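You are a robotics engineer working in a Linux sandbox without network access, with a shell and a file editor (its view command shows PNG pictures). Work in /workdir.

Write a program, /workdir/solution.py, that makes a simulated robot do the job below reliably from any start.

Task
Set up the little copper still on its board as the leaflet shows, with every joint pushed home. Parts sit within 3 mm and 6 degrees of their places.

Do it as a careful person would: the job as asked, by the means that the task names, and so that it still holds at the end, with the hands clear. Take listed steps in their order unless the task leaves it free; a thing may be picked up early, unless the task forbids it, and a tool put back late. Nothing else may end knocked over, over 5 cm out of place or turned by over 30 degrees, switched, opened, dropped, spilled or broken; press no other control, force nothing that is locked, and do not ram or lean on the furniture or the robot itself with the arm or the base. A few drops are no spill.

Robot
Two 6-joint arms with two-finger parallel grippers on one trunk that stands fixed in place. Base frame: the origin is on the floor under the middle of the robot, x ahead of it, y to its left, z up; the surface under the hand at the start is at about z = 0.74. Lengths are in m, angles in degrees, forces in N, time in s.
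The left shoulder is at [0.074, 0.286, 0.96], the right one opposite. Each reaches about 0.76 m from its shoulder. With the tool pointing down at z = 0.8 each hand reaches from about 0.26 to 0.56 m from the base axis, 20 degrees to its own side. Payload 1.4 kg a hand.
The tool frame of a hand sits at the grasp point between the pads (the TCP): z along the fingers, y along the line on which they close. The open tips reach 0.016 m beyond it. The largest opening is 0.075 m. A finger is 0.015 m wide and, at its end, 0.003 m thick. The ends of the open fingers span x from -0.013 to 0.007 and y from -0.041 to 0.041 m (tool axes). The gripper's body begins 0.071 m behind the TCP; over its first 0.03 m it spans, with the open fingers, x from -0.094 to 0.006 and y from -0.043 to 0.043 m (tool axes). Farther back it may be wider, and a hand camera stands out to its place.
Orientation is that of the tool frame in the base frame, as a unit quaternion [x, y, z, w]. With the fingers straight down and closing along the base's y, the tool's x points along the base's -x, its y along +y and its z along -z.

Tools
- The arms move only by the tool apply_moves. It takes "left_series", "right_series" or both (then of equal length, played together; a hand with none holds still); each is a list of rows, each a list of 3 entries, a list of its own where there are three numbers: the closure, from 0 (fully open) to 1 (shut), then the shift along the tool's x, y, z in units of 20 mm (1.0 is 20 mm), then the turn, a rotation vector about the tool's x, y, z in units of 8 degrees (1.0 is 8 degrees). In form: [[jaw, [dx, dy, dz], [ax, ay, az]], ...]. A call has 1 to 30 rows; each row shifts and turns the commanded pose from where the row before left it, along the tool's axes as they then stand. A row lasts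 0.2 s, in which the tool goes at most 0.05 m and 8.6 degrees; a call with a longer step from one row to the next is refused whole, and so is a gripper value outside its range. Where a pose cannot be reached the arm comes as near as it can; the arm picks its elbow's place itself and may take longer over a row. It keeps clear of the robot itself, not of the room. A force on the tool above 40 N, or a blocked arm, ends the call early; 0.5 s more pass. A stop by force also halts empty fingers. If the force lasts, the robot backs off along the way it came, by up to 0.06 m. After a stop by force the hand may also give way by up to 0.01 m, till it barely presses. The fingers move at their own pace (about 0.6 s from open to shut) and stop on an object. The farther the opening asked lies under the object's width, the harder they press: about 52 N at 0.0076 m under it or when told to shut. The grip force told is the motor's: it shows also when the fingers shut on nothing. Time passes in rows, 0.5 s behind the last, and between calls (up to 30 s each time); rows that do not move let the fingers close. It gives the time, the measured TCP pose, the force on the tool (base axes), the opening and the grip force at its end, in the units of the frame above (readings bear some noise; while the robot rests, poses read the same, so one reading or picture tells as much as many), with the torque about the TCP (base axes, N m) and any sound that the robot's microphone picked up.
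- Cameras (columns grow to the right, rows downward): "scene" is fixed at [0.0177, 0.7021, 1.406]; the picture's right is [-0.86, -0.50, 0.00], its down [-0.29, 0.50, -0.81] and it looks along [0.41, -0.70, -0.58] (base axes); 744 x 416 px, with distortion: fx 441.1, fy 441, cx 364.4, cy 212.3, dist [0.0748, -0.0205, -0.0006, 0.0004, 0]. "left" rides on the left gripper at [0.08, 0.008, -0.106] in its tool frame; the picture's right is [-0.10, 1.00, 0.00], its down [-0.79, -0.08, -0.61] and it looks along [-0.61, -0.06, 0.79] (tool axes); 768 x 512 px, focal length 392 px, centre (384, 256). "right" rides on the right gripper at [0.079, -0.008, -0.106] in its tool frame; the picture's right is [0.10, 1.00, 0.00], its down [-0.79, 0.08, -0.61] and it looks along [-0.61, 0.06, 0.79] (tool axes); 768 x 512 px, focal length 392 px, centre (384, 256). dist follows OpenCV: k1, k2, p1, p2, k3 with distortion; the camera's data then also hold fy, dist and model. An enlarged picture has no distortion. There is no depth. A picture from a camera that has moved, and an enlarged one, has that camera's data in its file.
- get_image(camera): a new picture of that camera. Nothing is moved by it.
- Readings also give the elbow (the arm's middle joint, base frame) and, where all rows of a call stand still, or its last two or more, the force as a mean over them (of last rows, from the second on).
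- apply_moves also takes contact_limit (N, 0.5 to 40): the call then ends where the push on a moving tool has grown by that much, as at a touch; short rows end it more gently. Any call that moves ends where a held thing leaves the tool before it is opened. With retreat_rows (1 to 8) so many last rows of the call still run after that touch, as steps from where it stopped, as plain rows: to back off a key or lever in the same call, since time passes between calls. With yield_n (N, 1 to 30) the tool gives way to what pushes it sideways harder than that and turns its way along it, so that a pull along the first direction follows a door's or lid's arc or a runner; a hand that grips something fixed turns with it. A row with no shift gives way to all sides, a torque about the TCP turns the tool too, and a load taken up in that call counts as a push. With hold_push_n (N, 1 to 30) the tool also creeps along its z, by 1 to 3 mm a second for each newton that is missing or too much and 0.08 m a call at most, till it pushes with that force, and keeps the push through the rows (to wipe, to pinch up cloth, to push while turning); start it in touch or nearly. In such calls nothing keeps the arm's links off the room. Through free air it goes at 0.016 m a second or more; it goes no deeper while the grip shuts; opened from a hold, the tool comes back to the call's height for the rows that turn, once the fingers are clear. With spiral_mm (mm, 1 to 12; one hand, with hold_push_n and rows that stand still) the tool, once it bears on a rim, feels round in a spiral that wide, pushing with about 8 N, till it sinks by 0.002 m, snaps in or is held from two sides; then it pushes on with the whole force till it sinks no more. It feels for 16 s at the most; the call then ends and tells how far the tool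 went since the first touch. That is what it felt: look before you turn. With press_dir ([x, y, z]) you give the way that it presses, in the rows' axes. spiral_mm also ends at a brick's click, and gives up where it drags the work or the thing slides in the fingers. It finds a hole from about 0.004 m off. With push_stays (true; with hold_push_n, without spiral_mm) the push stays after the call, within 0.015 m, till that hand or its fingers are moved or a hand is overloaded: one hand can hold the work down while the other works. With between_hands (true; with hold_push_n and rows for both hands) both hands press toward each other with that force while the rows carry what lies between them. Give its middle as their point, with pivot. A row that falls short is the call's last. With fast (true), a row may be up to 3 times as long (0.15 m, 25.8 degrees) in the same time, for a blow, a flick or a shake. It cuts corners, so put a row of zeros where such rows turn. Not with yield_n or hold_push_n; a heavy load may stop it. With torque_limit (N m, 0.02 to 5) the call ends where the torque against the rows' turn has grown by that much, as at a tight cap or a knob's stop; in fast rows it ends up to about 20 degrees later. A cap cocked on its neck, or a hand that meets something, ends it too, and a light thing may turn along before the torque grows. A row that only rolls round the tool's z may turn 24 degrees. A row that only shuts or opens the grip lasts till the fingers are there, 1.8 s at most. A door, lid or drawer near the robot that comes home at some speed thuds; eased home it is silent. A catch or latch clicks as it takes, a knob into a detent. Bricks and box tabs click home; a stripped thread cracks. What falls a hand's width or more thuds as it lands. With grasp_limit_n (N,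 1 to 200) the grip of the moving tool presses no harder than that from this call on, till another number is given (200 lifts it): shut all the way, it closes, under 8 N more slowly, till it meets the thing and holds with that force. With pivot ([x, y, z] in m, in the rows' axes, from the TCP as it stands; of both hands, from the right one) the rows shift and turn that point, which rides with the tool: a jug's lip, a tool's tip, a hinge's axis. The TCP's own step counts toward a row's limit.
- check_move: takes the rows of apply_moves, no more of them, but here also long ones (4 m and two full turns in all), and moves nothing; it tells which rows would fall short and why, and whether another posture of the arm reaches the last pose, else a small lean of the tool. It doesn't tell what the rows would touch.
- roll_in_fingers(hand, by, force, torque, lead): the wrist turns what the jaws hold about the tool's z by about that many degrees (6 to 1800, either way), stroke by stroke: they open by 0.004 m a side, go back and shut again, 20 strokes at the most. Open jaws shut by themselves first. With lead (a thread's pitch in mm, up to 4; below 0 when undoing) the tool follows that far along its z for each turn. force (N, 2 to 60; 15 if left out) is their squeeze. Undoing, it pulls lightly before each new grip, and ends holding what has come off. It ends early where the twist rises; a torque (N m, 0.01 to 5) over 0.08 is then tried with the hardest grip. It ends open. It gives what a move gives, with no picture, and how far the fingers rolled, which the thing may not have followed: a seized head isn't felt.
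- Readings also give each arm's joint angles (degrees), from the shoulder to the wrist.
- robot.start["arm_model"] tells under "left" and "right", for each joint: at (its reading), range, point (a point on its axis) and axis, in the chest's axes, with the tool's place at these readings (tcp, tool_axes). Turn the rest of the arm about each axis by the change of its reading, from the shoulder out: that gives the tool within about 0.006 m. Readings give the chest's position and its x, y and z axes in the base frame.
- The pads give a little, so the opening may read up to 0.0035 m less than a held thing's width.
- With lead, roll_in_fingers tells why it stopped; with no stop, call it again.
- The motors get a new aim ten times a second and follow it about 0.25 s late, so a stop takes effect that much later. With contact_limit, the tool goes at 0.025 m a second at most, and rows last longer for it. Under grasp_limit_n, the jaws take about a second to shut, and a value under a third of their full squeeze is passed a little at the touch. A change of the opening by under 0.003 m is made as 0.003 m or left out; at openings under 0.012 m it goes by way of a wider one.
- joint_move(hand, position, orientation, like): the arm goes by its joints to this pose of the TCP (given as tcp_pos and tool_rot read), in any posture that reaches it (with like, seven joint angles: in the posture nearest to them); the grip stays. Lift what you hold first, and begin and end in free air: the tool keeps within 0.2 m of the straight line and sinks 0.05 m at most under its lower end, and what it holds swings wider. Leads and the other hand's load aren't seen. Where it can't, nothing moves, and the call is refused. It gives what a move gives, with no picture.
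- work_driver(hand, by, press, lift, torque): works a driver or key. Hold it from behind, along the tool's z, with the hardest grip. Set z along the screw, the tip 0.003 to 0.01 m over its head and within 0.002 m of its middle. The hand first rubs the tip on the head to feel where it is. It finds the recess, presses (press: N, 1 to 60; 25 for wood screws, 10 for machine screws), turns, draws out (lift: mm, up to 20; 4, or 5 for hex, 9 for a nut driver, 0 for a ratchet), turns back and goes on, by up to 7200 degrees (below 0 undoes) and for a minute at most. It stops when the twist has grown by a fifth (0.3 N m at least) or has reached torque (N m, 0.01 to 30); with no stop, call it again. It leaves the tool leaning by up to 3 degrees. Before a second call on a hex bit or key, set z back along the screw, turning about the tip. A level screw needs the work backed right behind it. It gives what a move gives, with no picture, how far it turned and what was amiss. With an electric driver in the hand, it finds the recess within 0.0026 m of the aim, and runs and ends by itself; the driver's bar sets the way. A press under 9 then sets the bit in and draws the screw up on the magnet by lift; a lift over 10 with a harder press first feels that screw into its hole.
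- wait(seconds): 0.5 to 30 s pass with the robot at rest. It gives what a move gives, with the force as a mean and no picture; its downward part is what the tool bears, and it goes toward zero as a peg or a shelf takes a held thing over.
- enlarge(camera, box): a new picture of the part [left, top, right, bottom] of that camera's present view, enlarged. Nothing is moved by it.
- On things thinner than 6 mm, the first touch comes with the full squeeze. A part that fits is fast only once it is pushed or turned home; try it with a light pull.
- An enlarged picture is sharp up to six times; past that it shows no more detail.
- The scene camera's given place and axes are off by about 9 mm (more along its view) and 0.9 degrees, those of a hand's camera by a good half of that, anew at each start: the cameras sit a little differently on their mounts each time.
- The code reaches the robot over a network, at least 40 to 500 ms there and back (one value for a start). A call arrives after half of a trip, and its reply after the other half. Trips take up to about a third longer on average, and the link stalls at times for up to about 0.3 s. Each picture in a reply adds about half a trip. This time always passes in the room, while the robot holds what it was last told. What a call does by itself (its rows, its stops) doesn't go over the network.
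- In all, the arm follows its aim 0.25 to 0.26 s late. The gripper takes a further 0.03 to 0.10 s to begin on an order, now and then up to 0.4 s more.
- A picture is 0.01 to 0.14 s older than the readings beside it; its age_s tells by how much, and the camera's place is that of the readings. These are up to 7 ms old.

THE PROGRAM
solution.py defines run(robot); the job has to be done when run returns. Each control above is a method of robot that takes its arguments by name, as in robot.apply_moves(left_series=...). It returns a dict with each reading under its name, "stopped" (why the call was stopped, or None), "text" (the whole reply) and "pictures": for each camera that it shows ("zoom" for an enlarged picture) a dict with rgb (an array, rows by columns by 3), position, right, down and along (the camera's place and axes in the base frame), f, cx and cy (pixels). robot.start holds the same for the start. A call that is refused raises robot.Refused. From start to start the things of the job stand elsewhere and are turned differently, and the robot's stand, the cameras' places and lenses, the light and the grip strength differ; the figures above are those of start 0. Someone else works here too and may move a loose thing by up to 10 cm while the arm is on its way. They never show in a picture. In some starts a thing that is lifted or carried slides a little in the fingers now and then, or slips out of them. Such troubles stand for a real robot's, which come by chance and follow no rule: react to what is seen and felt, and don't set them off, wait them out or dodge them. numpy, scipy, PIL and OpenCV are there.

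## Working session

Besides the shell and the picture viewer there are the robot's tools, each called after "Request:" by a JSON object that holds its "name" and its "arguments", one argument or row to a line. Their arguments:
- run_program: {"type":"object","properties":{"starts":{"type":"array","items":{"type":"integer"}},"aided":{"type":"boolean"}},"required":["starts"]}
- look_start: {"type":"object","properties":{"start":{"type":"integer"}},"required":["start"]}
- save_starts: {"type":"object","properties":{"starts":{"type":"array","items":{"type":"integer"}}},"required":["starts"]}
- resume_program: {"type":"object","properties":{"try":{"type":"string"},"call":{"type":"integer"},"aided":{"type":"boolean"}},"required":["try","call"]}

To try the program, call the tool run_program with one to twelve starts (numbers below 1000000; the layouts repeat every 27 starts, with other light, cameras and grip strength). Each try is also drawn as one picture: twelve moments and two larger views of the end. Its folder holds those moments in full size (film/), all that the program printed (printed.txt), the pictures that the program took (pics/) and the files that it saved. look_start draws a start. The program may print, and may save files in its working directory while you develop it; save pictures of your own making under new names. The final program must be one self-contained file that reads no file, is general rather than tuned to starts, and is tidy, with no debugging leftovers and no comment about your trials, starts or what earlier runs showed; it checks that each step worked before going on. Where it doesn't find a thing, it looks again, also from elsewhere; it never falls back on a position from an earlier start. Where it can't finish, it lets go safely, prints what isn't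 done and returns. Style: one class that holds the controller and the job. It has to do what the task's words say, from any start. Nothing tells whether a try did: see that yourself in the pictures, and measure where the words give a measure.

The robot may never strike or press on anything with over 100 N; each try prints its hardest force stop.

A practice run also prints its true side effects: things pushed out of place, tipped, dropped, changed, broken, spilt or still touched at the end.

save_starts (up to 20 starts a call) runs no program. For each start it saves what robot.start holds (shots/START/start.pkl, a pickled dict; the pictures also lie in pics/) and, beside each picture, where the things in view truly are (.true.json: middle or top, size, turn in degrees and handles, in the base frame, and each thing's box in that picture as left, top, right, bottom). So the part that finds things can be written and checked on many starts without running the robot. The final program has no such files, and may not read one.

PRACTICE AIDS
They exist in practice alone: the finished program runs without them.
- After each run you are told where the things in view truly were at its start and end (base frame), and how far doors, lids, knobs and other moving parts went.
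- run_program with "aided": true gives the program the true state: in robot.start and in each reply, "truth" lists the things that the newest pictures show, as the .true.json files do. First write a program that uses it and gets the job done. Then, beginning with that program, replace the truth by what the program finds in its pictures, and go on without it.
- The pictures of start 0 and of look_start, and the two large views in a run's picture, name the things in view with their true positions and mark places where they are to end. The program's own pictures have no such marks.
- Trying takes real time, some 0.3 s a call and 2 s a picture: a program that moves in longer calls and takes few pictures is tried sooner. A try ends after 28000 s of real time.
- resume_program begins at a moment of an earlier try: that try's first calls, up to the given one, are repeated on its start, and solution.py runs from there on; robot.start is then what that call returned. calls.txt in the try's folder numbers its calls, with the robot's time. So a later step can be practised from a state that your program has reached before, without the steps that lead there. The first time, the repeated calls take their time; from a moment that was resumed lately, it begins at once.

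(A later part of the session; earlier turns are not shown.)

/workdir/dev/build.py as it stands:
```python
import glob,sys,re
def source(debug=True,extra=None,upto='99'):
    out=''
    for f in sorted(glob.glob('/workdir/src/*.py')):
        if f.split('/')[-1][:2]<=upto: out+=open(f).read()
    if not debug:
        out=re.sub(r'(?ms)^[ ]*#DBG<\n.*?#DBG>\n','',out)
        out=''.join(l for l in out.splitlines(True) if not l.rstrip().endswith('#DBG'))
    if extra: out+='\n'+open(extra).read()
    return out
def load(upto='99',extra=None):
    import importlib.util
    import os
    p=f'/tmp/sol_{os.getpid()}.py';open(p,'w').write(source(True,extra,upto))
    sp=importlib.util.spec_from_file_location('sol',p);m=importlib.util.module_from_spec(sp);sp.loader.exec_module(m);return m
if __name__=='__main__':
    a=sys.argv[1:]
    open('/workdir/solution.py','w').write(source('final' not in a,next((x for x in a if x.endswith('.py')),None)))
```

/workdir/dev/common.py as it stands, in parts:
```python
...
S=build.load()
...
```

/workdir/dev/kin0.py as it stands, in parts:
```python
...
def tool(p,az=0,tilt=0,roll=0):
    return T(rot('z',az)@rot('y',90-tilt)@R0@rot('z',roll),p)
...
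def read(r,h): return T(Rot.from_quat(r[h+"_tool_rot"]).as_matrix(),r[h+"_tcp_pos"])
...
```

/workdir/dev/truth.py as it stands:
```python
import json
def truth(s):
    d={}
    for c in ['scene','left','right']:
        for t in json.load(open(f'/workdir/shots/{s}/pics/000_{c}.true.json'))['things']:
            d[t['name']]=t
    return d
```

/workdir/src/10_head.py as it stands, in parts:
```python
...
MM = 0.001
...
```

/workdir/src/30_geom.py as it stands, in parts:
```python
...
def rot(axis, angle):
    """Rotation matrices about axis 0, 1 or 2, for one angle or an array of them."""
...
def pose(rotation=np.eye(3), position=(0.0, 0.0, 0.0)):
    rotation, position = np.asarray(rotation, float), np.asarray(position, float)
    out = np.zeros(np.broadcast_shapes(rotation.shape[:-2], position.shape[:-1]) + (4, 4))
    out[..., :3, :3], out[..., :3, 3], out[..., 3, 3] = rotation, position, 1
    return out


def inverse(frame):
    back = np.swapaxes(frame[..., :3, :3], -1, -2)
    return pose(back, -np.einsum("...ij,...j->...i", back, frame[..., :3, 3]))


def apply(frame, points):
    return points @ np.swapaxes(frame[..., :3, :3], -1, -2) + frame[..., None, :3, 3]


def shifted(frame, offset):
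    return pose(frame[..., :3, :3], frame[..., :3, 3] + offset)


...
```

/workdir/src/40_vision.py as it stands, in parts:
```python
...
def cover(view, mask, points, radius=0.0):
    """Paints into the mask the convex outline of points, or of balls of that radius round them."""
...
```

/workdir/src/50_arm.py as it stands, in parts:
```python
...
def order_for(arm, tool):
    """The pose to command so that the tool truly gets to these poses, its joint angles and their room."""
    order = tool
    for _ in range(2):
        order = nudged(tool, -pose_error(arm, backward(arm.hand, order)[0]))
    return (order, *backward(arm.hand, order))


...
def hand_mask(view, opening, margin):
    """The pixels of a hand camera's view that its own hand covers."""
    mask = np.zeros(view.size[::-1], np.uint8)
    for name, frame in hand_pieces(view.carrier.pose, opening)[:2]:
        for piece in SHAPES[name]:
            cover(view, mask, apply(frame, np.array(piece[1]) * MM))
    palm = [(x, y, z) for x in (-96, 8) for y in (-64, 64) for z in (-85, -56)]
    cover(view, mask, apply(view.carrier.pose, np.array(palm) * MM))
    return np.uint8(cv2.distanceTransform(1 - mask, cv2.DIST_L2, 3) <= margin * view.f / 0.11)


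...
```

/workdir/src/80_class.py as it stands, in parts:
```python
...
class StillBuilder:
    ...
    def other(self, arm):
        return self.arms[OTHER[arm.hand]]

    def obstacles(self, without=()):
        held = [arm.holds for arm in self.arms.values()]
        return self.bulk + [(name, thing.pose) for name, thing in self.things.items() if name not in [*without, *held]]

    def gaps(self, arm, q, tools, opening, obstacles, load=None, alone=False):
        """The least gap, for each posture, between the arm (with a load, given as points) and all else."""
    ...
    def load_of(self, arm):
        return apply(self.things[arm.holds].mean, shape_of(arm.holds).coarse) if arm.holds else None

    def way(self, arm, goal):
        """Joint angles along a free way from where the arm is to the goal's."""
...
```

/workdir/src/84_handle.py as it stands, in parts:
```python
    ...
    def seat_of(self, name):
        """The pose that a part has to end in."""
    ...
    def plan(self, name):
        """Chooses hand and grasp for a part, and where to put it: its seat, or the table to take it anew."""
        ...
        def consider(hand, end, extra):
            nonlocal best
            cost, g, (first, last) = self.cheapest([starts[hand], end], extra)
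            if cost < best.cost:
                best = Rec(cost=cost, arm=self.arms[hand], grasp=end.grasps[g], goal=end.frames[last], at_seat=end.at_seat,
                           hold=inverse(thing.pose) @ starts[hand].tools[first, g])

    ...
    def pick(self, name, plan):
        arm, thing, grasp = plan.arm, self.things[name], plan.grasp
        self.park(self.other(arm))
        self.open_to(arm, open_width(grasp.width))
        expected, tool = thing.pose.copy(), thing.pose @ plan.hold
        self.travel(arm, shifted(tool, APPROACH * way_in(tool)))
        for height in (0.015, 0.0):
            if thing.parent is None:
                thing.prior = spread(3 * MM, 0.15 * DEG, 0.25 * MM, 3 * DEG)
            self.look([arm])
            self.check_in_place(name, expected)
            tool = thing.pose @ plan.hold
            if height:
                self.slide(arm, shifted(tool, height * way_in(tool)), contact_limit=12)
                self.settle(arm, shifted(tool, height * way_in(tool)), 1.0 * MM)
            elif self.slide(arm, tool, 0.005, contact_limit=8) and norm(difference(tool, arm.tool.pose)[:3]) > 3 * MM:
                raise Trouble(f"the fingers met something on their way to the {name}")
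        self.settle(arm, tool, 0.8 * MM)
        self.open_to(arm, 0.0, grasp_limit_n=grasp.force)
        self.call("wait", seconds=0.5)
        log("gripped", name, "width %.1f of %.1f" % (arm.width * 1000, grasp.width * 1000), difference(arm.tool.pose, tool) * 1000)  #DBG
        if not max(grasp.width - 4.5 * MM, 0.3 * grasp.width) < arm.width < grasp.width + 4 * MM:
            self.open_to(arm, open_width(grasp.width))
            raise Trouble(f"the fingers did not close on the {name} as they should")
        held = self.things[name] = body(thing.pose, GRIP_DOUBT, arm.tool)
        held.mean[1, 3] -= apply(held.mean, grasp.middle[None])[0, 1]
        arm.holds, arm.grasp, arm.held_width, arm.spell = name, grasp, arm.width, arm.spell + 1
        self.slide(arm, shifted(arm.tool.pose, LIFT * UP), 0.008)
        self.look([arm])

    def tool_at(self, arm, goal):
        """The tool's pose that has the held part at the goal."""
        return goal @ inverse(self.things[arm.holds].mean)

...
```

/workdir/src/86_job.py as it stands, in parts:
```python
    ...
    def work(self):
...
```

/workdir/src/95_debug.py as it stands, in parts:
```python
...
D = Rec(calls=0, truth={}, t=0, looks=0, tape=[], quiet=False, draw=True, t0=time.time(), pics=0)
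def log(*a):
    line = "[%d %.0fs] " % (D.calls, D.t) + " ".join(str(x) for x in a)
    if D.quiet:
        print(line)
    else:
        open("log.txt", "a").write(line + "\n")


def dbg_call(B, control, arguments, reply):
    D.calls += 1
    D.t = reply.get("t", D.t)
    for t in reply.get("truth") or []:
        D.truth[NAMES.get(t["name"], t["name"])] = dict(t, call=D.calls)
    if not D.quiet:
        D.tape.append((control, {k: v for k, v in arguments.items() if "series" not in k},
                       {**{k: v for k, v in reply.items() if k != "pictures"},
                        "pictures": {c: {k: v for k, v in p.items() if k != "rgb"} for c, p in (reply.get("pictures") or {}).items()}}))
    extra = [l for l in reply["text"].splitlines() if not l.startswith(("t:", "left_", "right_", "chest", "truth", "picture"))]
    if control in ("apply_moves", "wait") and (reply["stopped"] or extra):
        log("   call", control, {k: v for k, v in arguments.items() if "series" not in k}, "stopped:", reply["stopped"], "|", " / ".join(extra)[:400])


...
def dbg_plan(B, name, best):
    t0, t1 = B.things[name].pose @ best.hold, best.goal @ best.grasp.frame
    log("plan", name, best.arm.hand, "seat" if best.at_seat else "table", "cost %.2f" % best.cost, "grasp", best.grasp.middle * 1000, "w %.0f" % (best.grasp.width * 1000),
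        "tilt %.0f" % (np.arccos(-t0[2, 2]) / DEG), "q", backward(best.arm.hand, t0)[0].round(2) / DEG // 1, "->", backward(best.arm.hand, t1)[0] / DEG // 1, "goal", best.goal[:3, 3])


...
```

```bash
cd /workdir && ls runs/010_start9/pics | head -8; ls runs/010_start9/pics | tail -4; cat runs/010_start9/pics/$(ls runs/010_start9/pics | tail -2 | head -1) | head -c 600; echo; cat >> dev/common.py <<'EOF'
class End(BaseException): pass
class Replay:
    """Gives the replies of an earlier try in order. loose: pictures are matched in order, other calls get the readings before the next picture."""
    class Refused(Exception): pass
    def __init__(s,run,stop=None,loose=False):
        s.dir=glob.glob(f'/workdir/runs/{run}*')[0];s.tape,start,pics=pickle.load(open(s.dir+'/tape.pkl','rb'))
        s.files=sorted(glob.glob(s.dir+'/pics/*.png'));s.k=0;s.stop=stop;s.loose=loose
        s.start=dict(start,pictures={c:dict(p,rgb=np.zeros((512,768,3),np.uint8)) for c,p in pics.items()})
        s.files=[f for f in s.files if not f.split('/')[-1].startswith('000')]
        s.number={};n=0
        for i,t in enumerate(s.tape):
            for c in t[2]['pictures']: s.number[i,c]=n;n+=1
        assert n==len(s.files),(n,len(s.files))
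    def reply(s,i):
        r=s.tape[i][2]
        return dict(r,pictures={c:dict(p,rgb=cv2.imread(s.files[s.number[i,c]])[...,::-1].copy()) for c,p in r['pictures'].items()})
    def __getattr__(s,name):
        def f(**a):
            if s.k>=len(s.tape) or (s.stop and s.k>=s.stop): raise End()
            if s.loose:
                j=next((j for j in range(s.k,len(s.tape)) if s.tape[j][0] in('get_image','enlarge')),None)
                if j is None: raise End()
                if name in('get_image','enlarge'): s.k=j+1;return s.reply(j)
                return dict(s.tape[j][2],pictures={},stopped=None)
            if s.tape[s.k][0]!=name: print('DIVERGED at',s.k,name,s.tape[s.k][0]);raise End()
            s.k+=1;return s.reply(s.k-1)
        return f
def replay(run,stop=None,loose=False,draw=False):
    S.D.quiet=True;S.D.draw=draw;B=S.StillBuilder(Replay(run,stop,loose))
    try: B.work()
    except End: pass
    except Exception:
        import traceback;traceback.print_exc()
    return B
EOF
cat > dev/t.py <<'EOF'
from common import *
os.chdir('/tmp')
S.log=lambda *a:None
B=replay('010')
arm=B.arms['right'];goal=S.shifted(B.seat_of('cup'),.035*S.UP)
p=B.things['cup'];print(arm.q/S.DEG)
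ob=B.obstacles();load=B.load_of(arm)
print(B.gaps(arm,arm.q[None],arm.tool.pose[None],arm.width,ob,load), B.other(arm).q/S.DEG)
for a in range(0,360,30):
    t=B.tool_at(arm,goal@S.pose(S.rot(2,a*S.DEG)));o,q,room=S.order_for(arm,t)
    if room>0: print(a,q/S.DEG,room,B.gaps(arm,q[None],t[None],arm.width,ob,load),B.way(arm,q) is None)
EOF
python3 dev/t.py
```

```text
000_left.json
000_left.png
000_right.json
000_right.png
000_scene.json
000_scene.png
002_left.json
002_left.png
071_right.json
071_right.png
079_right.json
079_right.png
{"position": [0.3572, -0.4698, 0.8678], "right": [0.3725, 0.9263, -0.0554], "down": [0.4272, -0.1181, 0.8964], "along": [0.8239, -0.3577, -0.4398], "f": 391.5, "cx": 384.0, "cy": 256.0, "age_s": 0.13}
[-28.1  36.5  98.2  19.   90.2  -1.3]
[0.03] [-54.6 -10.1  89.9  70.2  90.4   0.4]
150 [ 45.84  64.16  42.39  53.92 108.42  36.38] 0.16653478302967142 [0.03] False
180 [43.41 57.11 56.86 39.65 93.71  6.69] 0.2507196788788514 [0.03] False
210 [ 40.68  58.36  54.35  42.25  77.47 -21.85] 0.2361219018143134 [0.03] False
240 [ 38.56  70.82  29.03  64.62  64.23 -52.7 ] 0.0888293586064115 [0.03] FalseTraceback (most recent call last):
  File "/workdir/dev/common.py", line 53, in replay
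    try: B.work()
         ~~~~~~^^
  File "/tmp/sol_2679.py", line 1637, in work
    self.fetch(name)
    ~~~~~~~~~~^^^^^^
  File "/tmp/sol_2679.py", line 1629, in fetch
    return self.seat(plan.arm, name, plan.goal)
           ~~~~~~~~~^^^^^^^^^^^^^^^^^^^^^^^^^^^
  File "/tmp/sol_2679.py", line 1612, in seat
    self.travel(arm, self.tool_at(arm, shifted(goal, spec.over * UP)))
    ~~~~~~~~~~~^^^^^^^^^^^^^^^^^^^^^^^^^^^^^^^^^^^^^^^^^^^^^^^^^^^^^^^
  File "/tmp/sol_2679.py", line 1217, in travel
    self.follow(arm, order_for(arm, tool)[1])
    ~~~~~~~~~~~^^^^^^^^^^^^^^^^^^^^^^^^^^^^^^
  File "/tmp/sol_2679.py", line 1223, in follow
    raise Trouble(f"no free way for the {arm.hand} hand")
sol.Trouble: no free way for the right hand
```

```bash
cd /workdir && python3 - <<'EOF'
p='src/84_handle.py';s=open(p).read()
s=s.replace('''                           hold=inverse(thing.pose) @ starts[hand].tools[first, g])''','''                           twin=inverse(thing.pose) @ starts[hand].frames[first])''')
s=s.replace('''        expected, tool = thing.pose.copy(), thing.pose @ plan.hold
''','''        thing.pose, thing.mean = thing.pose @ plan.twin, thing.mean @ plan.twin
        expected, tool = thing.pose.copy(), thing.pose @ grasp.frame
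''')
s=s.replace("tool = thing.pose @ plan.hold","tool = thing.pose @ grasp.frame")
open(p,'w').write(s)
p='src/95_debug.py';s=open(p).read()
s=s.replace("B.things[name].pose @ best.hold","B.things[name].pose @ best.twin @ best.grasp.frame")
s=s.replace('''"chest", "truth", "picture"))]''','''"chest", "truth", "picture", "left joints", "right joints"))]''')
s=s.replace('''    line = "[%d %.0fs] " % (D.calls, D.t) + " ".join(str(x) for x in a)''','''    line = "[%d %.0fs] " % (D.calls, D.t) + " ".join(str(np.array(x)) if isinstance(x, (list, tuple)) and x and isinstance(x[0], float) else str(x) for x in a)''')
open(p,'w').write(s)
p='src/50_arm.py';s=open(p).read()
s=s.replace('''    palm = [(x, y, z) for x in (-96, 8) for y in (-64, 64) for z in (-85, -56)]
    cover(view, mask, apply(view.carrier.pose, np.array(palm) * MM))
''','''    for half, front in ((opening / MM / 2 + 25, -58), (52, -66)):
        palm = [(x, y, z) for x in (-96, 6) for y in (-half, half) for z in (-85, front)]
        cover(view, mask, apply(view.carrier.pose, np.array(palm) * MM))
''')
open(p,'w').write(s)
EOF
python3 dev/build.py
```

```text
(no output)
```

Request:
{"name": "run_program", "arguments": {
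  "starts": [9],
  "aided": true
}}

```text
start 9: the program ran to its end; ended at 365 s after 246 calls; force stops 1, the hardest at 40 N; side effects: yd still stand is still touched; picture: runs/011_start9/film.png
truly, at the start (base frame, m): still board middle [0.471, 0.024, 0.754], turned 93.0 degrees; spirit burner middle [0.374, 0.258, 0.758], turned -58.0 degrees; iron furnace middle [0.293, 0.142, 0.766], turned 149.0 degrees; copper boiler middle [0.57, 0.45, 0.778], turned 121.0 degrees; herb sieve middle [0.383, 0.46, 0.756], turned 177.0 degrees; copper dome middle [0.417, 0.354, 0.77], turned 118.0 degrees; tasting cup middle [0.469, -0.523, 0.761], turned -150.0 degrees; tub stand middle [0.274, -0.535, 0.772], turned 79.0 degrees; cooling tub middle [0.53, -0.214, 0.778], turned -118.0 degrees; copper worm middle [0.487, -0.342, 0.781], turned 115.0 degrees; swan neck middle [0.311, -0.329, 0.782], turned 152.0 degrees; thermometer middle [0.397, -0.446, 0.752], turned -57.0 degrees; pipe holder middle [0.311, -0.329, 0.759], turned 152.0 degrees; thermometer holder middle [0.33, -0.425, 0.749], turned -90.0 degrees
truly, at the end (base frame, m): still board middle [0.471, 0.025, 0.754], turned 93.0 degrees; spirit burner middle [0.475, -0.041, 0.775], turned -88.0 degrees; iron furnace middle [0.293, 0.142, 0.766], turned 149.0 degrees; copper boiler middle [0.57, 0.45, 0.778], turned 121.0 degrees; herb sieve middle [0.383, 0.46, 0.756], turned 177.0 degrees; copper dome middle [0.417, 0.354, 0.77], turned 118.0 degrees; tasting cup middle [0.469, 0.09, 0.779], turned -77.0 degrees; tub stand middle [0.468, 0.09, 0.79], turned -87.0 degrees; cooling tub middle [0.597, -0.281, 0.778], turned -119.0 degrees; copper worm middle [0.487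, -0.342, 0.781], turned 115.0 degrees; swan neck middle [0.311, -0.329, 0.782], turned 152.0 degrees; thermometer middle [0.397, -0.446, 0.752], turned -57.0 degrees; leaflet middle [0.721, 0.048, 0.873], turned -87.0 degrees; pipe holder middle [0.311, -0.329, 0.759], turned 152.0 degrees
1639, in work
    self.fetch(name)
    ~~~~~~~~~~^^^^^^
  File "solution.py", line 1629, in fetch
    self.pick(name, plan)
    ~~~~~~~~~^^^^^^^^^^^^
  File "solution.py", line 1521, in pick
    self.travel(arm, shifted(tool, APPROACH * way_in(tool)))
    ~~~~~~~~~~~^^^^^^^^^^^^^^^^^^^^^^^^^^^^^^^^^^^^^^^^^^^^^
  File "solution.py", line 1218, in travel
    self.follow(arm, order_for(arm, tool)[1])
    ~~~~~~~~~~~^^^^^^^^^^^^^^^^^^^^^^^^^^^^^^
  File "solution.py", line 1224, in follow
    raise Trouble(f"no free way for the {arm.hand} hand")
<run_path>.Trouble: no free way for the right hand
```

```bash
cd /workdir && sed -n '/===== cup/,/===== furn/p' runs/011_start9/log.txt | cut -c1-260; tail -1 runs/011_start9/log.txt
```

```text
[50 96s] ===== cup
[50 96s] plan cup right seat cost 0.07 grasp [ 0.  0. 36.] w 40 tilt 30 q [-29.  37. 104.   7.  90.   1.] -> [43. 55. 67. 27. 90.  0.] goal [0.47 0.09 0.76]
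[53 106s] look 1 ['right'] cup:832/0.52
[53 106s]       right surprise [-0.22  0.47  0.85] [0.09 0.06 0.  ] F [-1.3  1.1  0.1] w 56.8
[55 109s] look 2 ['right'] cup:904/0.87
[55 109s]       right surprise [ 0.3 -0.2 -1.3] [-0.07 -0.2  -0.  ] F [ 1.1 -0.3  0.6] w 56.8
[59 116s] gripped cup width 39.2 of 40.5 [ 0.   -0.27 -0.85  1.6   3.4  -2.04]
[61 118s] look 3 ['right'] cup:727/0.87
[61 118s]       right surprise [0. 0. 0.] [0. 0. 0.] F [-0.8  0.5 -1.6] w 39.2
[61 118s]       grip change [ 0.16 -0.02 -0.54] [ 0.11  0.33 -0.07] sd [0.19 0.11 0.26] [1.28 0.18 2.17] TRUE(61) cup rel [-546.09   31.62] z [32. 74.] tilt 0 yaw -150.0 est [-549.14   29.17] lean 0.7
[73 138s] look 4 ['left', 'right'] boar:5943/0.84 burn:408/0.81 furn:48/1.00 boil:364/0.73 siev:223/0.77 dome:565/0.75 cup:2677/0.79 tub:307/0.64
[73 138s]       left surprise [-2.05  1.22 -0.16] [0.19 0.3  0.15] F [-0.7  0.7  0.7] w 0.0
[73 138s]       right surprise [ 0.51 -1.88 -2.45] [-0.1   0.02 -0.11] F [-1.2 -0.3 -0.3] w 39.2
[73 138s]       grip change [-0.39  0.    0.5 ] [ 0.05 -0.17 -0.04] sd [0.09 0.06 0.11] [1.26 0.12 2.18] TRUE(73) cup rel [64.07 -0.35] z [50. 92.] tilt 0 yaw -77.0 est [63.91 -1.04] lean 0.2
[73 138s] line up cup h 35 miss [-1.19  1.03  1.96] [ 0.11  0.25 -0.05]
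[80 144s] look 5 ['left', 'right'] boar:6031/0.85 burn:445/0.80 furn:58/0.94 boil:245/0.66 siev:227/0.76 dome:523/0.79 cup:2667/0.81 tub:307/0.63
[80 144s]       left surprise [-0.16 -0.22  0.07] [0.04 0.08 0.02] F [ 0.4 -0.1  0.8] w 0.0
[80 144s]       right surprise [-0.63  0.57 -0.13] [-0.08 -0.01  0.09] F [-1.9 -0.9 -0.5] w 39.2
[80 144s]       grip change [-0.09 -0.02  0.05] [ 0.01 -0.08 -0.01] sd [0.09 0.06 0.11] [1.27 0.11 2.2 ] TRUE(80) cup rel [66.17  1.54] z [53. 95.] tilt 0 yaw -77.0 est [66.05  0.73] lean 0.2
[80 144s] line up cup h 35 miss [ 0.5  -0.84 -1.46] [-0.15 -0.06  0.08]
[91 155s] look 6 ['left', 'right'] boar:4983/0.83 burn:386/0.80 furn:61/1.00 boil:191/0.70 siev:222/0.78 dome:569/0.75 cup:2699/0.79 tub:307/0.59
[91 155s]       left surprise [-0.01 -0.36 -0.22] [ 0.01 -0.14  0.  ] F [-0.2  1.3  0.5] w 0.0
[91 155s]       right surprise [-0.34  0.3   0.02] [-0.12  0.09  0.05] F [ 1.1  0.3 -0.1] w 39.2
[91 155s]       grip change [ 0.05  0.06 -0.21] [-0.08 -0.09  0.06] sd [0.09 0.06 0.11] [1.27 0.11 2.21] TRUE(91) cup rel [66.17  1.54] z [27. 69.] tilt 0 yaw -77.0 est [65.3   1.34] lean 0.4
[91 155s] line up cup h 12 miss [ 1.27 -0.1   1.33] [-0.03 -0.29  0.09]
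[95 164s]    call apply_moves {'contact_limit': 8} stopped: stopped in row 8 (right hand): the force on the tool changed by as much as was asked; the commanded pose now lies on the row's line, as far along as the tool got | stopped in row 8 (right hand): the f
[95 164s] touch stopped in row 8 (right hand): the force on the tool changed by as much as was asked; the commanded pose now lies on the row's line, as far along as the tool got off [1.75 1.59 1.22] [ 0.32 -0.12  0.32] [-0.2 -0.5  1.7]
[99 164s] look 7 ['left', 'right'] boar:4755/0.82 burn:361/0.84 furn:69/1.00 boil:182/0.68 siev:211/0.82 dome:574/0.72 cup:1879/0.52 tub:315/0.61
[99 164s]       left surprise [ 0.02 -0.08  0.02] [ 0.01 -0.04 -0.02] F [ 0.6  0.  -0.4] w 0.0
[99 164s]       right surprise [-0.08  0.05  0.27] [-0.    0.03 -0.02] F [-0.2 -0.5  1.7] w 39.2
[99 164s]       grip change [ 0.95 -0.04 -1.01] [-0.01  0.18  0.  ] sd [0.13 0.08 0.13] [1.29 0.17 2.23] TRUE(99) cup rel [66.07 -0.46] z [17. 62.] tilt 3 yaw -77.0 est [65.58 -0.67] lean 0.3
[99 164s] seen off [0.68 0.66 1.72] [0.21 0.05 0.32]
[100 168s] pushed 8 off [ 4.42  4.02 -5.22] [ 1.03 -0.86  0.18] [-1.66 -1.75  6.63]
[104 168s] look 8 ['left', 'right'] boar:4769/0.81 burn:315/0.87 furn:69/1.00 boil:193/0.67 siev:193/0.80 dome:588/0.75 cup:1496/0.80 tub:315/0.57
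[104 168s]       left surprise [-0.06 -0.21  0.  ] [-0.03  0.01  0.05] F [0.28 0.18 0.14] w 0.0
[104 168s]       right surprise [0.26 0.47 1.9 ] [ 0.15 -0.07  0.09] F [-1.66 -1.75  6.63] w 38.4
[104 168s]       grip change [-0.27 -0.1   0.03] [ 0.15 -2.4  -0.13] sd [0.12 0.08 0.11] [1.53 0.14 1.98] TRUE(104) cup rel [67.01 -1.51] z [17. 64.] tilt 6 yaw -76.0 est [66.52 -1.84] lean 6.1
[104 168s] seen off [-0.05 -0.23  1.78] [-4.21  4.52  0.25]
[105 173s] pushed 18 off [ 0.57  0.34 -9.99] [-4.05  4.1  -0.03] [-4.13 -3.01 15.66]
[109 173s] look 9 ['left', 'right'] boar:3708/0.78 burn:264/0.82 furn:69/1.00 boil:195/0.65 siev:184/0.69 dome:591/0.73 cup:1389/0.48 tub:315/0.63
[109 173s]       left surprise [-0.08 -0.37 -0.01] [-0.03  0.01 -0.01] F [0.38 0.02 0.17] w 0.0
[109 173s]       right surprise [0.04 0.99 2.65] [ 0.22 -0.11  0.13] F [-4.13 -3.01 15.66] w 36.8
[109 173s]       grip change [ 0.15 -0.54 -0.66] [ 0.81  0.69 -0.72] sd [0.2  0.14 0.23] [1.74 0.22 1.84] TRUE(109) cup rel [66.07 -0.46] z [17. 62.] tilt 3 yaw -77.0 est [63.92  2.36] lean 11.3
[109 173s] seen off [-5.07 -4.91  4.07] [-8.64  7.47  0.13]
[110 177s]    call apply_moves {'hold_push_n': 30, 'press_dir': [0.5283939544686653, -0.003159817770479179, 0.8489934301469141]} stopped: stopped in row 4 (right hand): the force on the tool passed its limit at 40 N (the readings are from after the stop); the 
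[110 177s] pushed 30 off [ 0.57 -0.32  0.72] [-7.41  5.87  0.16] [-5.69 -4.73 23.26]
[114 177s] look 10 ['left', 'right'] boar:4212/0.79 burn:187/0.76 furn:71/1.00 boil:214/0.65 siev:130/0.69 dome:588/0.68 cup:1184/0.61 tub:315/0.65
[114 177s]       left surprise [0.1  0.05 0.14] [ 0.01 -0.06  0.02] F [-0.08  0.42 -0.08] w 0.0
[114 177s]       right surprise [-0.42 -0.59 -2.26] [-0.21  0.09 -0.06] F [-5.69 -4.73 23.26] w 35.6
[114 177s]       grip change [ 0.84  0.02 -0.22] [-0.06  0.21  0.05] sd [0.16 0.19 0.16] [1.74 0.15 1.84] TRUE(114) cup rel [66.01 -1.46] z [17. 62.] tilt 3 yaw -77.0 est [66.04 -1.72] lean 9.9
[114 177s] seen off [-0.37 -1.37 -0.88] [-7.61  6.21  0.13]
[115 179s]    call apply_moves {} stopped: None | stops so far: 1, the hardest at 40 N
[116 182s]    call apply_moves {} stopped: None | stops so far: 1, the hardest at 40 N
[120 182s] look 11 ['left', 'right'] boar:4825/0.80 burn:286/0.88 furn:71/1.00 boil:210/0.66 siev:181/0.78 dome:584/0.74 cup:3183/0.79 tub:315/0.63
[120 182s]       left surprise [ 0.06 -0.09 -0.1 ] [-0.02 -0.02  0.03] F [0.4 0.2 0.4] w 0.0
[120 182s]       right surprise [ 0.48 -1.51 -1.36] [-0.17  0.14 -0.12] F [-0.6 -0.3 -1.2] w 51.6
[120 182s] released off [ 0.34 -0.07  1.53] [-0.11  0.23  0.11] TRUE(120) cup rel [66.07 -0.46] z [18. 60.] tilt 0 yaw -77.0 est [64.95 -0.42] lean 0.3
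[120 182s] ===== burner
[120 182s] plan burner left seat cost 1.46 grasp [ 0.  0. 16.] w 44 tilt 20 q [  7.  21. 135.   4.  89.  -1.] -> [39. 59. 61. 39. 90.  2.] goal [ 0.47 -0.04  0.76]
[121 192s]    call apply_moves {} stopped: None | stops so far: 1, the hardest at 40 N
[122 193s]    call apply_moves {} stopped: None | stops so far: 1, the hardest at 40 N
[123 196s]    call apply_moves {} stopped: None | stops so far: 1, the hardest at 40 N
[124 196s] look 12 ['left'] boar:1234/0.80 burn:644/0.71 furn:574/0.85 boil:597/0.59 dome:1010/0.81 cup:307/0.57
[124 196s]       left surprise [ 0.08 -1.25 -0.21] [-0.05 -0.04 -0.13] F [ 0.7  0.6 -0.9] w 60.0
[125 198s]    call apply_moves {'contact_limit': 12} stopped: None | stops so far: 1, the hardest at 40 N
[126 199s]    call apply_moves {} stopped: None | stops so far: 1, the hardest at 40 N
[127 199s] look 13 ['left'] boar:902/0.84 burn:670/0.76 furn:424/0.88 boil:432/0.61 dome:1070/0.85 cup:194/0.73
[127 199s]       left surprise [ 0.22 -0.3  -0.15] [-0.1  -0.11 -0.08] F [ 0.1 -0.8  1.7] w 60.0
[128 202s]    call apply_moves {'contact_limit': 8} stopped: None | stops so far: 1, the hardest at 40 N
[129 203s]    call apply_moves {} stopped: None | stops so far: 1, the hardest at 40 N
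[130 205s]    call apply_moves {'grasp_limit_n': 25} stopped: None | stops so far: 1, the hardest at 40 N
[131 206s]    call wait {'seconds': 0.5} stopped: None | stops so far: 1, the hardest at 40 N
[131 206s] gripped burner width 42.8 of 44.0 [ 0.92  0.01  0.18  0.03 -5.22 -0.83]
[132 208s]    call apply_moves {} stopped: None | stops so far: 1, the hardest at 40 N
[133 208s] look 14 ['left'] boar:1178/0.77 burn:583/0.87 furn:479/0.88 boil:522/0.62 dome:1026/0.84 cup:432/0.49
[133 208s]       left surprise [-0.25  0.84 -0.64] [0.04 0.05 0.19] F [-0.8  0.2 -1.1] w 42.8
[133 208s]       grip change [-0.74 -0.09  0.81] [ 0.08 -0.27 -0.03] sd [0.27 0.13 0.32] [0.91 0.38 2.35] TRUE(133) burner rel [238.81  85.62] z [34. 69.] tilt 0 yaw -58.0 est [239.01  85.8 ] lean 0.0
[134 213s]    call apply_moves {} stopped: None | stops so far: 1, the hardest at 40 N
[135 215s]    call apply_moves {} stopped: None | stops so far: 1, the hardest at 40 N
[136 218s]    call apply_moves {'grasp_limit_n': 10} stopped: None | stops so far: 1, the hardest at 40 N
[137 224s]    call apply_moves {} stopped: None | stops so far: 1, the hardest at 40 N
[138 225s]    call apply_moves {} stopped: None | stops so far: 1, the hardest at 40 N
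[139 226s]    call apply_moves {} stopped: None | stops so far: 1, the hardest at 40 N
[140 228s]    call apply_moves {} stopped: None | stops so far: 1, the hardest at 40 N
[144 228s] look 15 ['right', 'left'] boar:7072/0.84 burn:2120/0.83 boil:369/0.64 dome:88/0.63 cup:848/0.78 tub:1312/0.05 worm:167/0.82 ther:21/0.29 pipe:36/1.00
[144 228s]       right surprise [-1.04 -0.32  0.88] [-0.06  0.   -0.17] F [0.  0.4 0.2] w 0.0
[144 228s]       left surprise [ 0.95 -0.27 -1.78] [ 0.26  0.12 -0.1 ] F [ 1.8 -1.7 -0.5] w 42.8
[144 228s]       grip change [ 0.78  0.05 -0.96] [-0.03  0.32 -0.03] sd [0.09 0.07 0.09] [0.89 0.18 2.36] TRUE(144) burner rel [-64.02   1.35] z [50. 86.] tilt 0 yaw -87.0 est [-64.06   0.77] lean 0.4
[144 228s] line up burner h 35 miss [ 1.01 -1.03  1.53] [-0.32 -0.2   0.06]
[145 231s]    call apply_moves {} stopped: None | stops so far: 1, the hardest at 40 N
[146 232s]    call apply_moves {} stopped: None | stops so far: 1, the hardest at 40 N
[147 234s]    call apply_moves {} stopped: None | stops so far: 1, the hardest at 40 N
[148 236s]    call apply_moves {'contact_limit': 10} stopped: None | stops so far: 1, the hardest at 40 N
[149 237s]    call apply_moves {} stopped: None | stops so far: 1, the hardest at 40 N
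[153 237s] look 16 ['right', 'left'] boar:5118/0.83 burn:2138/0.87 boil:369/0.60 dome:88/0.66 cup:354/0.77 worm:290/0.78
[153 237s]       right surprise [-0.04 -0.09 -0.03] [-0.01  0.04 -0.  ] F [-0.2 -0.1  0.7] w 0.0
[153 237s]       left surprise [ 0.41  0.36 -0.3 ] [ 0.06  0.04 -0.  ] F [ 3.4 -3.7 -1.2] w 42.8
[153 237s]       grip change [ 0.1   0.01 -0.11] [-0.01  0.08 -0.01] sd [0.09 0.07 0.1 ] [0.89 0.17 2.37] TRUE(153) burner rel [-64.07   0.35] z [28. 64.] tilt 0 yaw -87.0 est [-64.77  -0.15] lean 0.3
[153 237s] line up burner h 12 miss [ 0.06 -0.17  0.25] [-0.25 -0.17  0.1 ]
[154 240s]    call apply_moves {} stopped: None | stops so far: 1, the hardest at 40 N
[155 242s]    call apply_moves {} stopped: None | stops so far: 1, the hardest at 40 N
[156 243s]    call apply_moves {} stopped: None | stops so far: 1, the hardest at 40 N
[157 245s]    call apply_moves {'contact_limit': 8} stopped: stopped in row 8 (left hand): the force on the tool changed by as much as was asked; the commanded pose now lies on the row's line, as far along as the tool got | stops so far: 1, the hardest at 40 N
[157 245s] touch stopped in row 8 (left hand): the force on the tool changed by as much as was asked; the commanded pose now lies on the row's line, as far along as the tool got off [0.44 0.23 0.24] [-0.25  0.    0.32] [ 0.1 -0.5  1.3]
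[161 245s] look 17 ['right', 'left'] boar:4928/0.86 burn:1338/0.83 boil:369/0.65 dome:93/0.68 cup:354/0.77 worm:315/0.72
[161 245s]       right surprise [-0.    0.44 -0.1 ] [-0.    0.03  0.05] F [0.8 0.9 0.8] w 0.0
[161 245s]       left surprise [-0.23 -0.89  0.62] [-0.07 -0.   -0.15] F [ 0.1 -0.5  1.3] w 42.8
[161 245s]       grip change [ 0.09  0.06 -0.06] [-0.05  0.04  0.04] sd [0.1  0.08 0.11] [0.9  0.19 2.39] TRUE(161) burner rel [-65.07   0.41] z [18. 53.] tilt 0 yaw -87.0 est [-65.81   0.01] lean 0.2
[161 245s] seen off [ 0.17 -0.44  0.61] [-0.19 -0.04  0.24]
[162 250s]    call apply_moves {'hold_push_n': 8, 'press_dir': [0.35218553975317746, 0.0008044752367716744, 0.9359298576326948]} stopped: None | stops so far: 1, the hardest at 40 N
[162 250s] pushed 8 off [-0.1  -0.13 -0.83] [-0.01  0.14  0.25] [-3.33  2.62  8.32]
[166 250s] look 18 ['right', 'left'] boar:4914/0.84 burn:1359/0.85 boil:369/0.67 dome:95/0.67 cup:353/0.81 worm:316/0.70
[166 250s]       right surprise [-0.04  0.33 -0.08] [-0.08 -0.01 -0.04] F [ 0.58  0.02 -0.09] w 0.0
[166 250s]       left surprise [ 0.27 -0.58  1.53] [-0.19 -0.1  -0.08] F [-3.33  2.62  8.32] w 42.8
[166 250s]       grip change [ 0.03  0.01 -0.03] [-0.02  0.09  0.03] sd [0.1  0.08 0.11] [0.91 0.19 2.4 ] TRUE(166) burner rel [-65.07   0.41] z [18. 53.] tilt 0 yaw -87.0 est [-65.81  -0.14] lean 0.1
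[166 250s] seen off [-0.03 -0.42 -0.19] [-0.    0.08  0.21]
[167 255s]    call apply_moves {'hold_push_n': 18, 'press_dir': [0.34914230559426285, 0.0006098052983620732, 0.9370695164083721]} stopped: None | stops so far: 1, the hardest at 40 N
[167 255s] pushed 18 off [-0.33 -0.5  -2.57] [-0.01  0.08  0.2 ] [-1.89  1.56 17.69]
[171 255s] look 19 ['right', 'left'] boar:4842/0.84 burn:1336/0.82 boil:372/0.68 dome:95/0.69 cup:353/0.81 worm:316/0.71
[171 255s]       right surprise [0.08 0.08 0.08] [-0.04 -0.   -0.02] F [0.24 0.08 0.13] w 0.0
[171 255s]       left surprise [ 0.54 -0.28  2.88] [-0.22 -0.17 -0.05] F [-1.89  1.56 17.69] w 42.8
[171 255s]       grip change [ 0.    0.   -0.26] [-0.01  0.14  0.01] sd [0.11 0.08 0.11] [0.92 0.19 2.42] TRUE(171) burner rel [-65.07   0.41] z [18. 53.] tilt 0 yaw -87.0 est [-65.78  -0.3 ] lean 0.1
[171 255s] seen off [-0.1  -0.53 -1.36] [0.03 0.12 0.18]
[172 260s]    call apply_moves {'hold_push_n': 30, 'press_dir': [0.3503024444971903, 0.0008998523122432127, 0.93663620880527]} stopped: None | stops so far: 1, the hardest at 40 N
[172 260s] pushed 30 off [-0.45 -0.6  -6.65] [-0.04  0.27  0.19] [-5.75  4.7  27.57]
[176 260s] look 20 ['right', 'left'] boar:4682/0.51 burn:1295/0.73 boil:372/0.63 dome:97/0.69 cup:353/0.85 worm:327/0.28
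[176 260s]       right surprise [-0.2   0.41 -0.26] [0.1  0.06 0.05] F [0.41 0.11 0.01] w 0.0
[176 260s]       left surprise [ 0.19 -0.76  2.51] [0.04 0.   0.14] F [-5.75  4.7  27.57] w 42.8
[176 260s]       grip change [-0.52 -0.05 -1.2 ] [-0.01  0.1   0.03] sd [0.15 0.09 0.15] [0.93 0.22 2.43] TRUE(176) burner rel [-65.12  -0.59] z [18. 53.] tilt 0 yaw -87.0 est [-66.89   0.53] lean 0.4
[176 260s] seen off [-0.76 -1.21 -4.88] [-0.12  0.44  0.16]
[177 263s]    call apply_moves {} stopped: None | stops so far: 1, the hardest at 40 N
[178 266s]    call apply_moves {} stopped: None | stops so far: 1, the hardest at 40 N
[182 266s] look 21 ['right', 'left'] boar:5474/0.83 burn:2025/0.18 boil:373/0.62 dome:95/0.70 cup:353/0.82 pipe:22/0.70
[182 266s]       right surprise [0.04 0.2  0.16] [0.02 0.02 0.04] F [0.6 0.  0.4] w 0.0
[182 266s]       left surprise [-0.18  0.05 -1.66] [ 0.25  0.16 -0.08] F [ 0.1 -0.7 -2.2] w 54.8
[182 266s] released off [-0.68 -0.93 -5.53] [0.01 0.46 0.16] TRUE(182) burner rel [-65.07   0.41] z [18. 53.] tilt 0 yaw -87.0 est [-65.91   0.59] lean 0.4
[182 266s] ===== stand
[182 266s] plan stand right seat cost 1.10 grasp [ 0.  0. 58.] w 58 tilt 40 q [-35.  14. 136.   9. 126.  60.] -> [ 36.  56.  61.  36.  57. -49.] goal [0.47 0.09 0.76]
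[183 275s]    call apply_moves {} stopped: None | stops so far: 1, the hardest at 40 N
[184 276s]    call apply_moves {} stopped: None | stops so far: 1, the hardest at 40 N
[185 282s]    call apply_moves {} stopped: None | stops so far: 1, the hardest at 40 N
[186 282s] look 22 ['right'] stan:862/0.93
[186 282s]       right surprise [-0.08  0.09  0.35] [ 0.2  -0.09 -0.  ] F [0.  0.2 1.4] w 74.0
[187 284s]    call apply_moves {'contact_limit': 12} stopped: None | stops so far: 1, the hardest at 40 N
[188 284s] look 23 ['right'] stan:908/0.91
[188 284s]       right surprise [0.04 0.09 0.6 ] [ 0.05 -0.05  0.  ] F [-1.5  0.2  0.6] w 74.0
[189 286s]    call apply_moves {'contact_limit': 8} stopped: None | stops so far: 1, the hardest at 40 N
[190 288s]    call apply_moves {} stopped: None | stops so far: 1, the hardest at 40 N
[191 289s]    call apply_moves {'grasp_limit_n': 40} stopped: None | stops so far: 1, the hardest at 40 N
[192 290s]    call wait {'seconds': 0.5} stopped: None | stops so far: 1, the hardest at 40 N
[192 290s] gripped stand width 57.6 of 58.0 [-0.33  0.01 -0.25 -0.01 -0.39  0.24]
[193 292s]    call apply_moves {} stopped: None | stops so far: 1, the hardest at 40 N
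[194 292s] look 24 ['right'] stan:840/0.97
[194 292s]       right surprise [0. 0. 0.] [0. 0. 0.] F [-2.6  0.6 -1.3] w 57.6
[194 292s]       grip change [ 0.12 -0.07 -0.39] [0.24 0.05 0.05] sd [0.1  0.19 0.12] [0.22 0.12 0.18] TRUE(194) stand rel [-547.87  226.98] z [34. 98.] tilt 0 yaw 79.0 est [-551.21  227.03] lean 0.7
[195 300s]    call apply_moves {} stopped: None | stops so far: 1, the hardest at 40 N
[196 302s]    call apply_moves {} stopped: None | stops so far: 1, the hardest at 40 N
[197 303s]    call apply_moves {} stopped: None | stops so far: 1, the hardest at 40 N
[198 307s]    call apply_moves {'grasp_limit_n': 10} stopped: None | stops so far: 1, the hardest at 40 N
[199 313s]    call apply_moves {} stopped: None | stops so far: 1, the hardest at 40 N
[200 314s]    call apply_moves {} stopped: None | stops so far: 1, the hardest at 40 N
[201 316s]    call apply_moves {} stopped: None | stops so far: 1, the hardest at 40 N
[202 317s]    call apply_moves {} stopped: None | stops so far: 1, the hardest at 40 N
[206 317s] look 25 ['left', 'right'] boar:3803/0.72 furn:2616/0.85 boil:503/0.62 cup:1191/0.77 stan:3768/0.80 neck:265/0.82 bloc:51/0.78 pipe:327/0.82
[206 317s]       left surprise [ 0.74  0.55 -0.76] [ 0.07 -0.03  0.23] F [-0.4  0.4  0.5] w 0.0
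[206 317s]       right surprise [-0.24 -0.44 -0.69] [-0.23  0.09 -0.2 ] F [-1.2  0.3 -1.2] w 57.6
[206 317s]       grip change [ 0.07 -0.02 -0.12] [-0.   -0.01  0.1 ] sd [0.06 0.07 0.08] [0.08 0.06 0.08] TRUE(206) stand rel [65.12  0.59] z [ 82. 146.] tilt 0 yaw -87.0 est [65.19  0.29] lean 0.2
[206 317s] line up stand h 65 miss [ 0.38 -0.37 -0.05] [-0.21 -0.15  0.43]
[207 320s]    call apply_moves {} stopped: None | stops so far: 1, the hardest at 40 N
[208 322s]    call apply_moves {} stopped: None | stops so far: 1, the hardest at 40 N
[209 323s]    call apply_moves {} stopped: None | stops so far: 1, the hardest at 40 N
[210 326s]    call apply_moves {'contact_limit': 10} stopped: None | stops so far: 1, the hardest at 40 N
[211 328s]    call apply_moves {} stopped: None | stops so far: 1, the hardest at 40 N
[215 328s] look 26 ['left', 'right'] boar:3174/0.71 furn:2366/0.86 boil:381/0.54 cup:706/0.80 stan:3925/0.82 neck:265/0.82 bloc:51/0.74 pipe:327/0.82
[215 328s]       left surprise [-0.19 -0.03 -0.02] [ 0.01  0.03 -0.01] F [0.  0.  0.7] w 0.0
[215 328s]       right surprise [ 0.27  0.21 -0.14] [-0.05 -0.02 -0.07] F [ 0.5 -0.2  0.1] w 57.6
[215 328s]       grip change [ 0.02  0.02 -0.03] [-0.03  0.03 -0.06] sd [0.06 0.07 0.08] [0.07 0.06 0.07] TRUE(215) stand rel [66.12  0.54] z [33. 97.] tilt 0 yaw -87.0 est [65.28  0.04] lean 0.1
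[215 328s] line up stand h 16 miss [ 0.16 -0.21  0.37] [ 0.05 -0.06 -0.19]
[216 331s]    call apply_moves {} stopped: None | stops so far: 1, the hardest at 40 N
[217 332s]    call apply_moves {} stopped: None | stops so far: 1, the hardest at 40 N
[218 333s]    call apply_moves {} stopped: None | stops so far: 1, the hardest at 40 N
[219 336s]    call apply_moves {'contact_limit': 8} stopped: None | stops so far: 1, the hardest at 40 N
[219 336s] touch None off [0.16 0.31 0.19] [ 0.06  0.07 -0.06] [-0.4 -0.5  4.9]
[223 336s] look 27 ['left', 'right'] boar:2855/0.73 furn:2234/0.86 boil:347/0.63 dome:85/0.52 cup:518/0.71 stan:3851/0.85 neck:265/0.83 bloc:51/0.77 pipe:327/0.83
[223 336s]       left surprise [-0.16 -0.08 -0.01] [ 0.02  0.   -0.03] F [-0.4  0.3  0.2] w 0.0
[223 336s]       right surprise [0.36 0.14 0.66] [ 0.   -0.01 -0.02] F [-0.4 -0.5  4.9] w 57.6
[223 336s]       grip change [-0.1   0.06  0.03] [-0.05 -0.04 -0.06] sd [0.07 0.07 0.08] [0.07 0.06 0.07] TRUE(223) stand rel [66.07 -0.46] z [18. 82.] tilt 0 yaw -87.0 est [65.35 -0.57] lean 0.1
[223 336s] seen off [0.38 0.36 0.52] [0.09 0.03 0.03]
[224 341s]    call apply_moves {'hold_push_n': 8, 'press_dir': [0.6440944410459613, -0.0030913847793724, 0.76493973249782]} stopped: None | stops so far: 1, the hardest at 40 N
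[224 341s] pushed 8 off [-0.21  1.57 -0.14] [0.39 0.19 0.09] [ 0.42 -1.94  8.48]
[228 341s] look 28 ['left', 'right'] boar:2851/0.74 furn:2227/0.88 boil:350/0.60 dome:101/0.66 cup:506/0.74 stan:3841/0.87 neck:265/0.83 bloc:50/0.73 pipe:327/0.81
[228 341s]       left surprise [-0.31  0.05 -0.02] [ 0.01  0.02 -0.01] F [ 0.1  -0.03  0.26] w 0.0
[228 341s]       right surprise [ 0.6  -0.48  0.83] [ 0.   -0.07 -0.07] F [ 0.42 -1.94  8.48] w 57.6
[228 341s]       grip change [ 0.27  0.05 -0.21] [-0.03  0.37  0.02] sd [0.07 0.07 0.08] [0.07 0.06 0.07] TRUE(228) stand rel [66.07 -0.46] z [18. 82.] tilt 0 yaw -87.0 est [65.39 -0.63] lean 0.2
[228 341s] seen off [0.13 0.71 0.24] [0.03 0.17 0.06]
[229 346s]    call apply_moves {'hold_push_n': 18, 'press_dir': [0.6482055482885491, -0.005168922795193182, 0.7614478638784659]} stopped: None | stops so far: 1, the hardest at 40 N
[229 346s] pushed 18 off [-0.65  1.64 -2.23] [0.9  0.54 0.14] [-1.87 -6.6  16.91]
[233 346s] look 29 ['left', 'right'] boar:2840/0.73 furn:2218/0.89 boil:372/0.60 dome:147/0.60 cup:493/0.69 stan:3806/0.87 neck:265/0.81 bloc:51/0.74 pipe:327/0.80
[233 346s]       left surprise [-0.48 -0.06  0.06] [-0.    0.03 -0.01] F [0.08 0.21 0.1 ] w 0.0
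[233 346s]       right surprise [0.81 0.03 2.59] [ 0.37 -0.14 -0.06] F [-1.87 -6.6  16.91] w 57.6
[233 346s]       grip change [ 0.86 -0.11 -1.06] [ 0.14  1.29 -0.02] sd [0.07 0.07 0.08] [0.07 0.06 0.08] TRUE(233) stand rel [65.07 -0.41] z [18. 82.] tilt 0 yaw -87.0 est [65.42 -0.64] lean 0.3
[233 346s] seen off [-0.1   0.17 -0.97] [-0.24  0.28  0.06]
[234 351s]    call apply_moves {'hold_push_n': 30, 'press_dir': [0.6615560288524491, -0.009759341652083565, 0.7498322318622317]} stopped: None | stops so far: 1, the hardest at 40 N
[234 351s] pushed 30 off [ -1.24   7.87 -12.38] [1.94 0.97 0.56] [ -4.61 -13.48  26.19]
[238 351s] look 30 ['left', 'right'] boar:2878/0.72 furn:2202/0.88 boil:376/0.58 cup:245/0.63 stan:3654/0.86 neck:265/0.79 bloc:51/0.75 pipe:327/0.83
[238 351s]       left surprise [-0.48 -0.16  0.04] [-0.01 -0.01 -0.03] F [ 0.    0.12 -0.06] w 0.0
[238 351s]       right surprise [0.62 0.11 2.47] [ 0.52 -0.02 -0.02] F [ -4.61 -13.48  26.19] w 57.6
[238 351s]       grip change [-0.43 -0.59  0.46] [ 0.99 -2.46 -0.09] sd [0.07 0.08 0.08] [0.08 0.06 0.08] TRUE(238) stand rel [65.07 -0.41] z [18. 82.] tilt 0 yaw -87.0 est [65.39 -0.62] lean 0.1
[238 351s] seen off [ 0.18  0.07 -0.69] [-0.36  0.06 -0.05]
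[239 355s]    call apply_moves {} stopped: None | stops so far: 1, the hardest at 40 N
[240 357s]    call apply_moves {} stopped: None | stops so far: 1, the hardest at 40 N
[244 357s] look 31 ['left', 'right'] boar:2910/0.73 furn:2186/0.86 boil:85/0.88 dome:177/0.55 cup:636/0.76 stan:4001/0.86 neck:265/0.83 bloc:51/0.74 pipe:327/0.81
[244 357s]       left surprise [-0.1  -0.01  0.03] [-0.    0.01 -0.02] F [ 1.  -0.6  0. ] w 0.0
[244 357s]       right surprise [-0.6  -0.03 -1.92] [-0.36  0.09 -0.08] F [ 3.2  2.2 -0.5] w 69.6
[244 357s] released off [0.53 0.38 0.78] [ 0.01  0.09 -0.08] TRUE(244) stand rel [65.07 -0.41] z [18. 82.] tilt 0 yaw -87.0 est [65.34 -0.6 ] lean 0.1
[244 357s] ===== furnace
[246 365s] end; real 222 s, cpu 30 s
```

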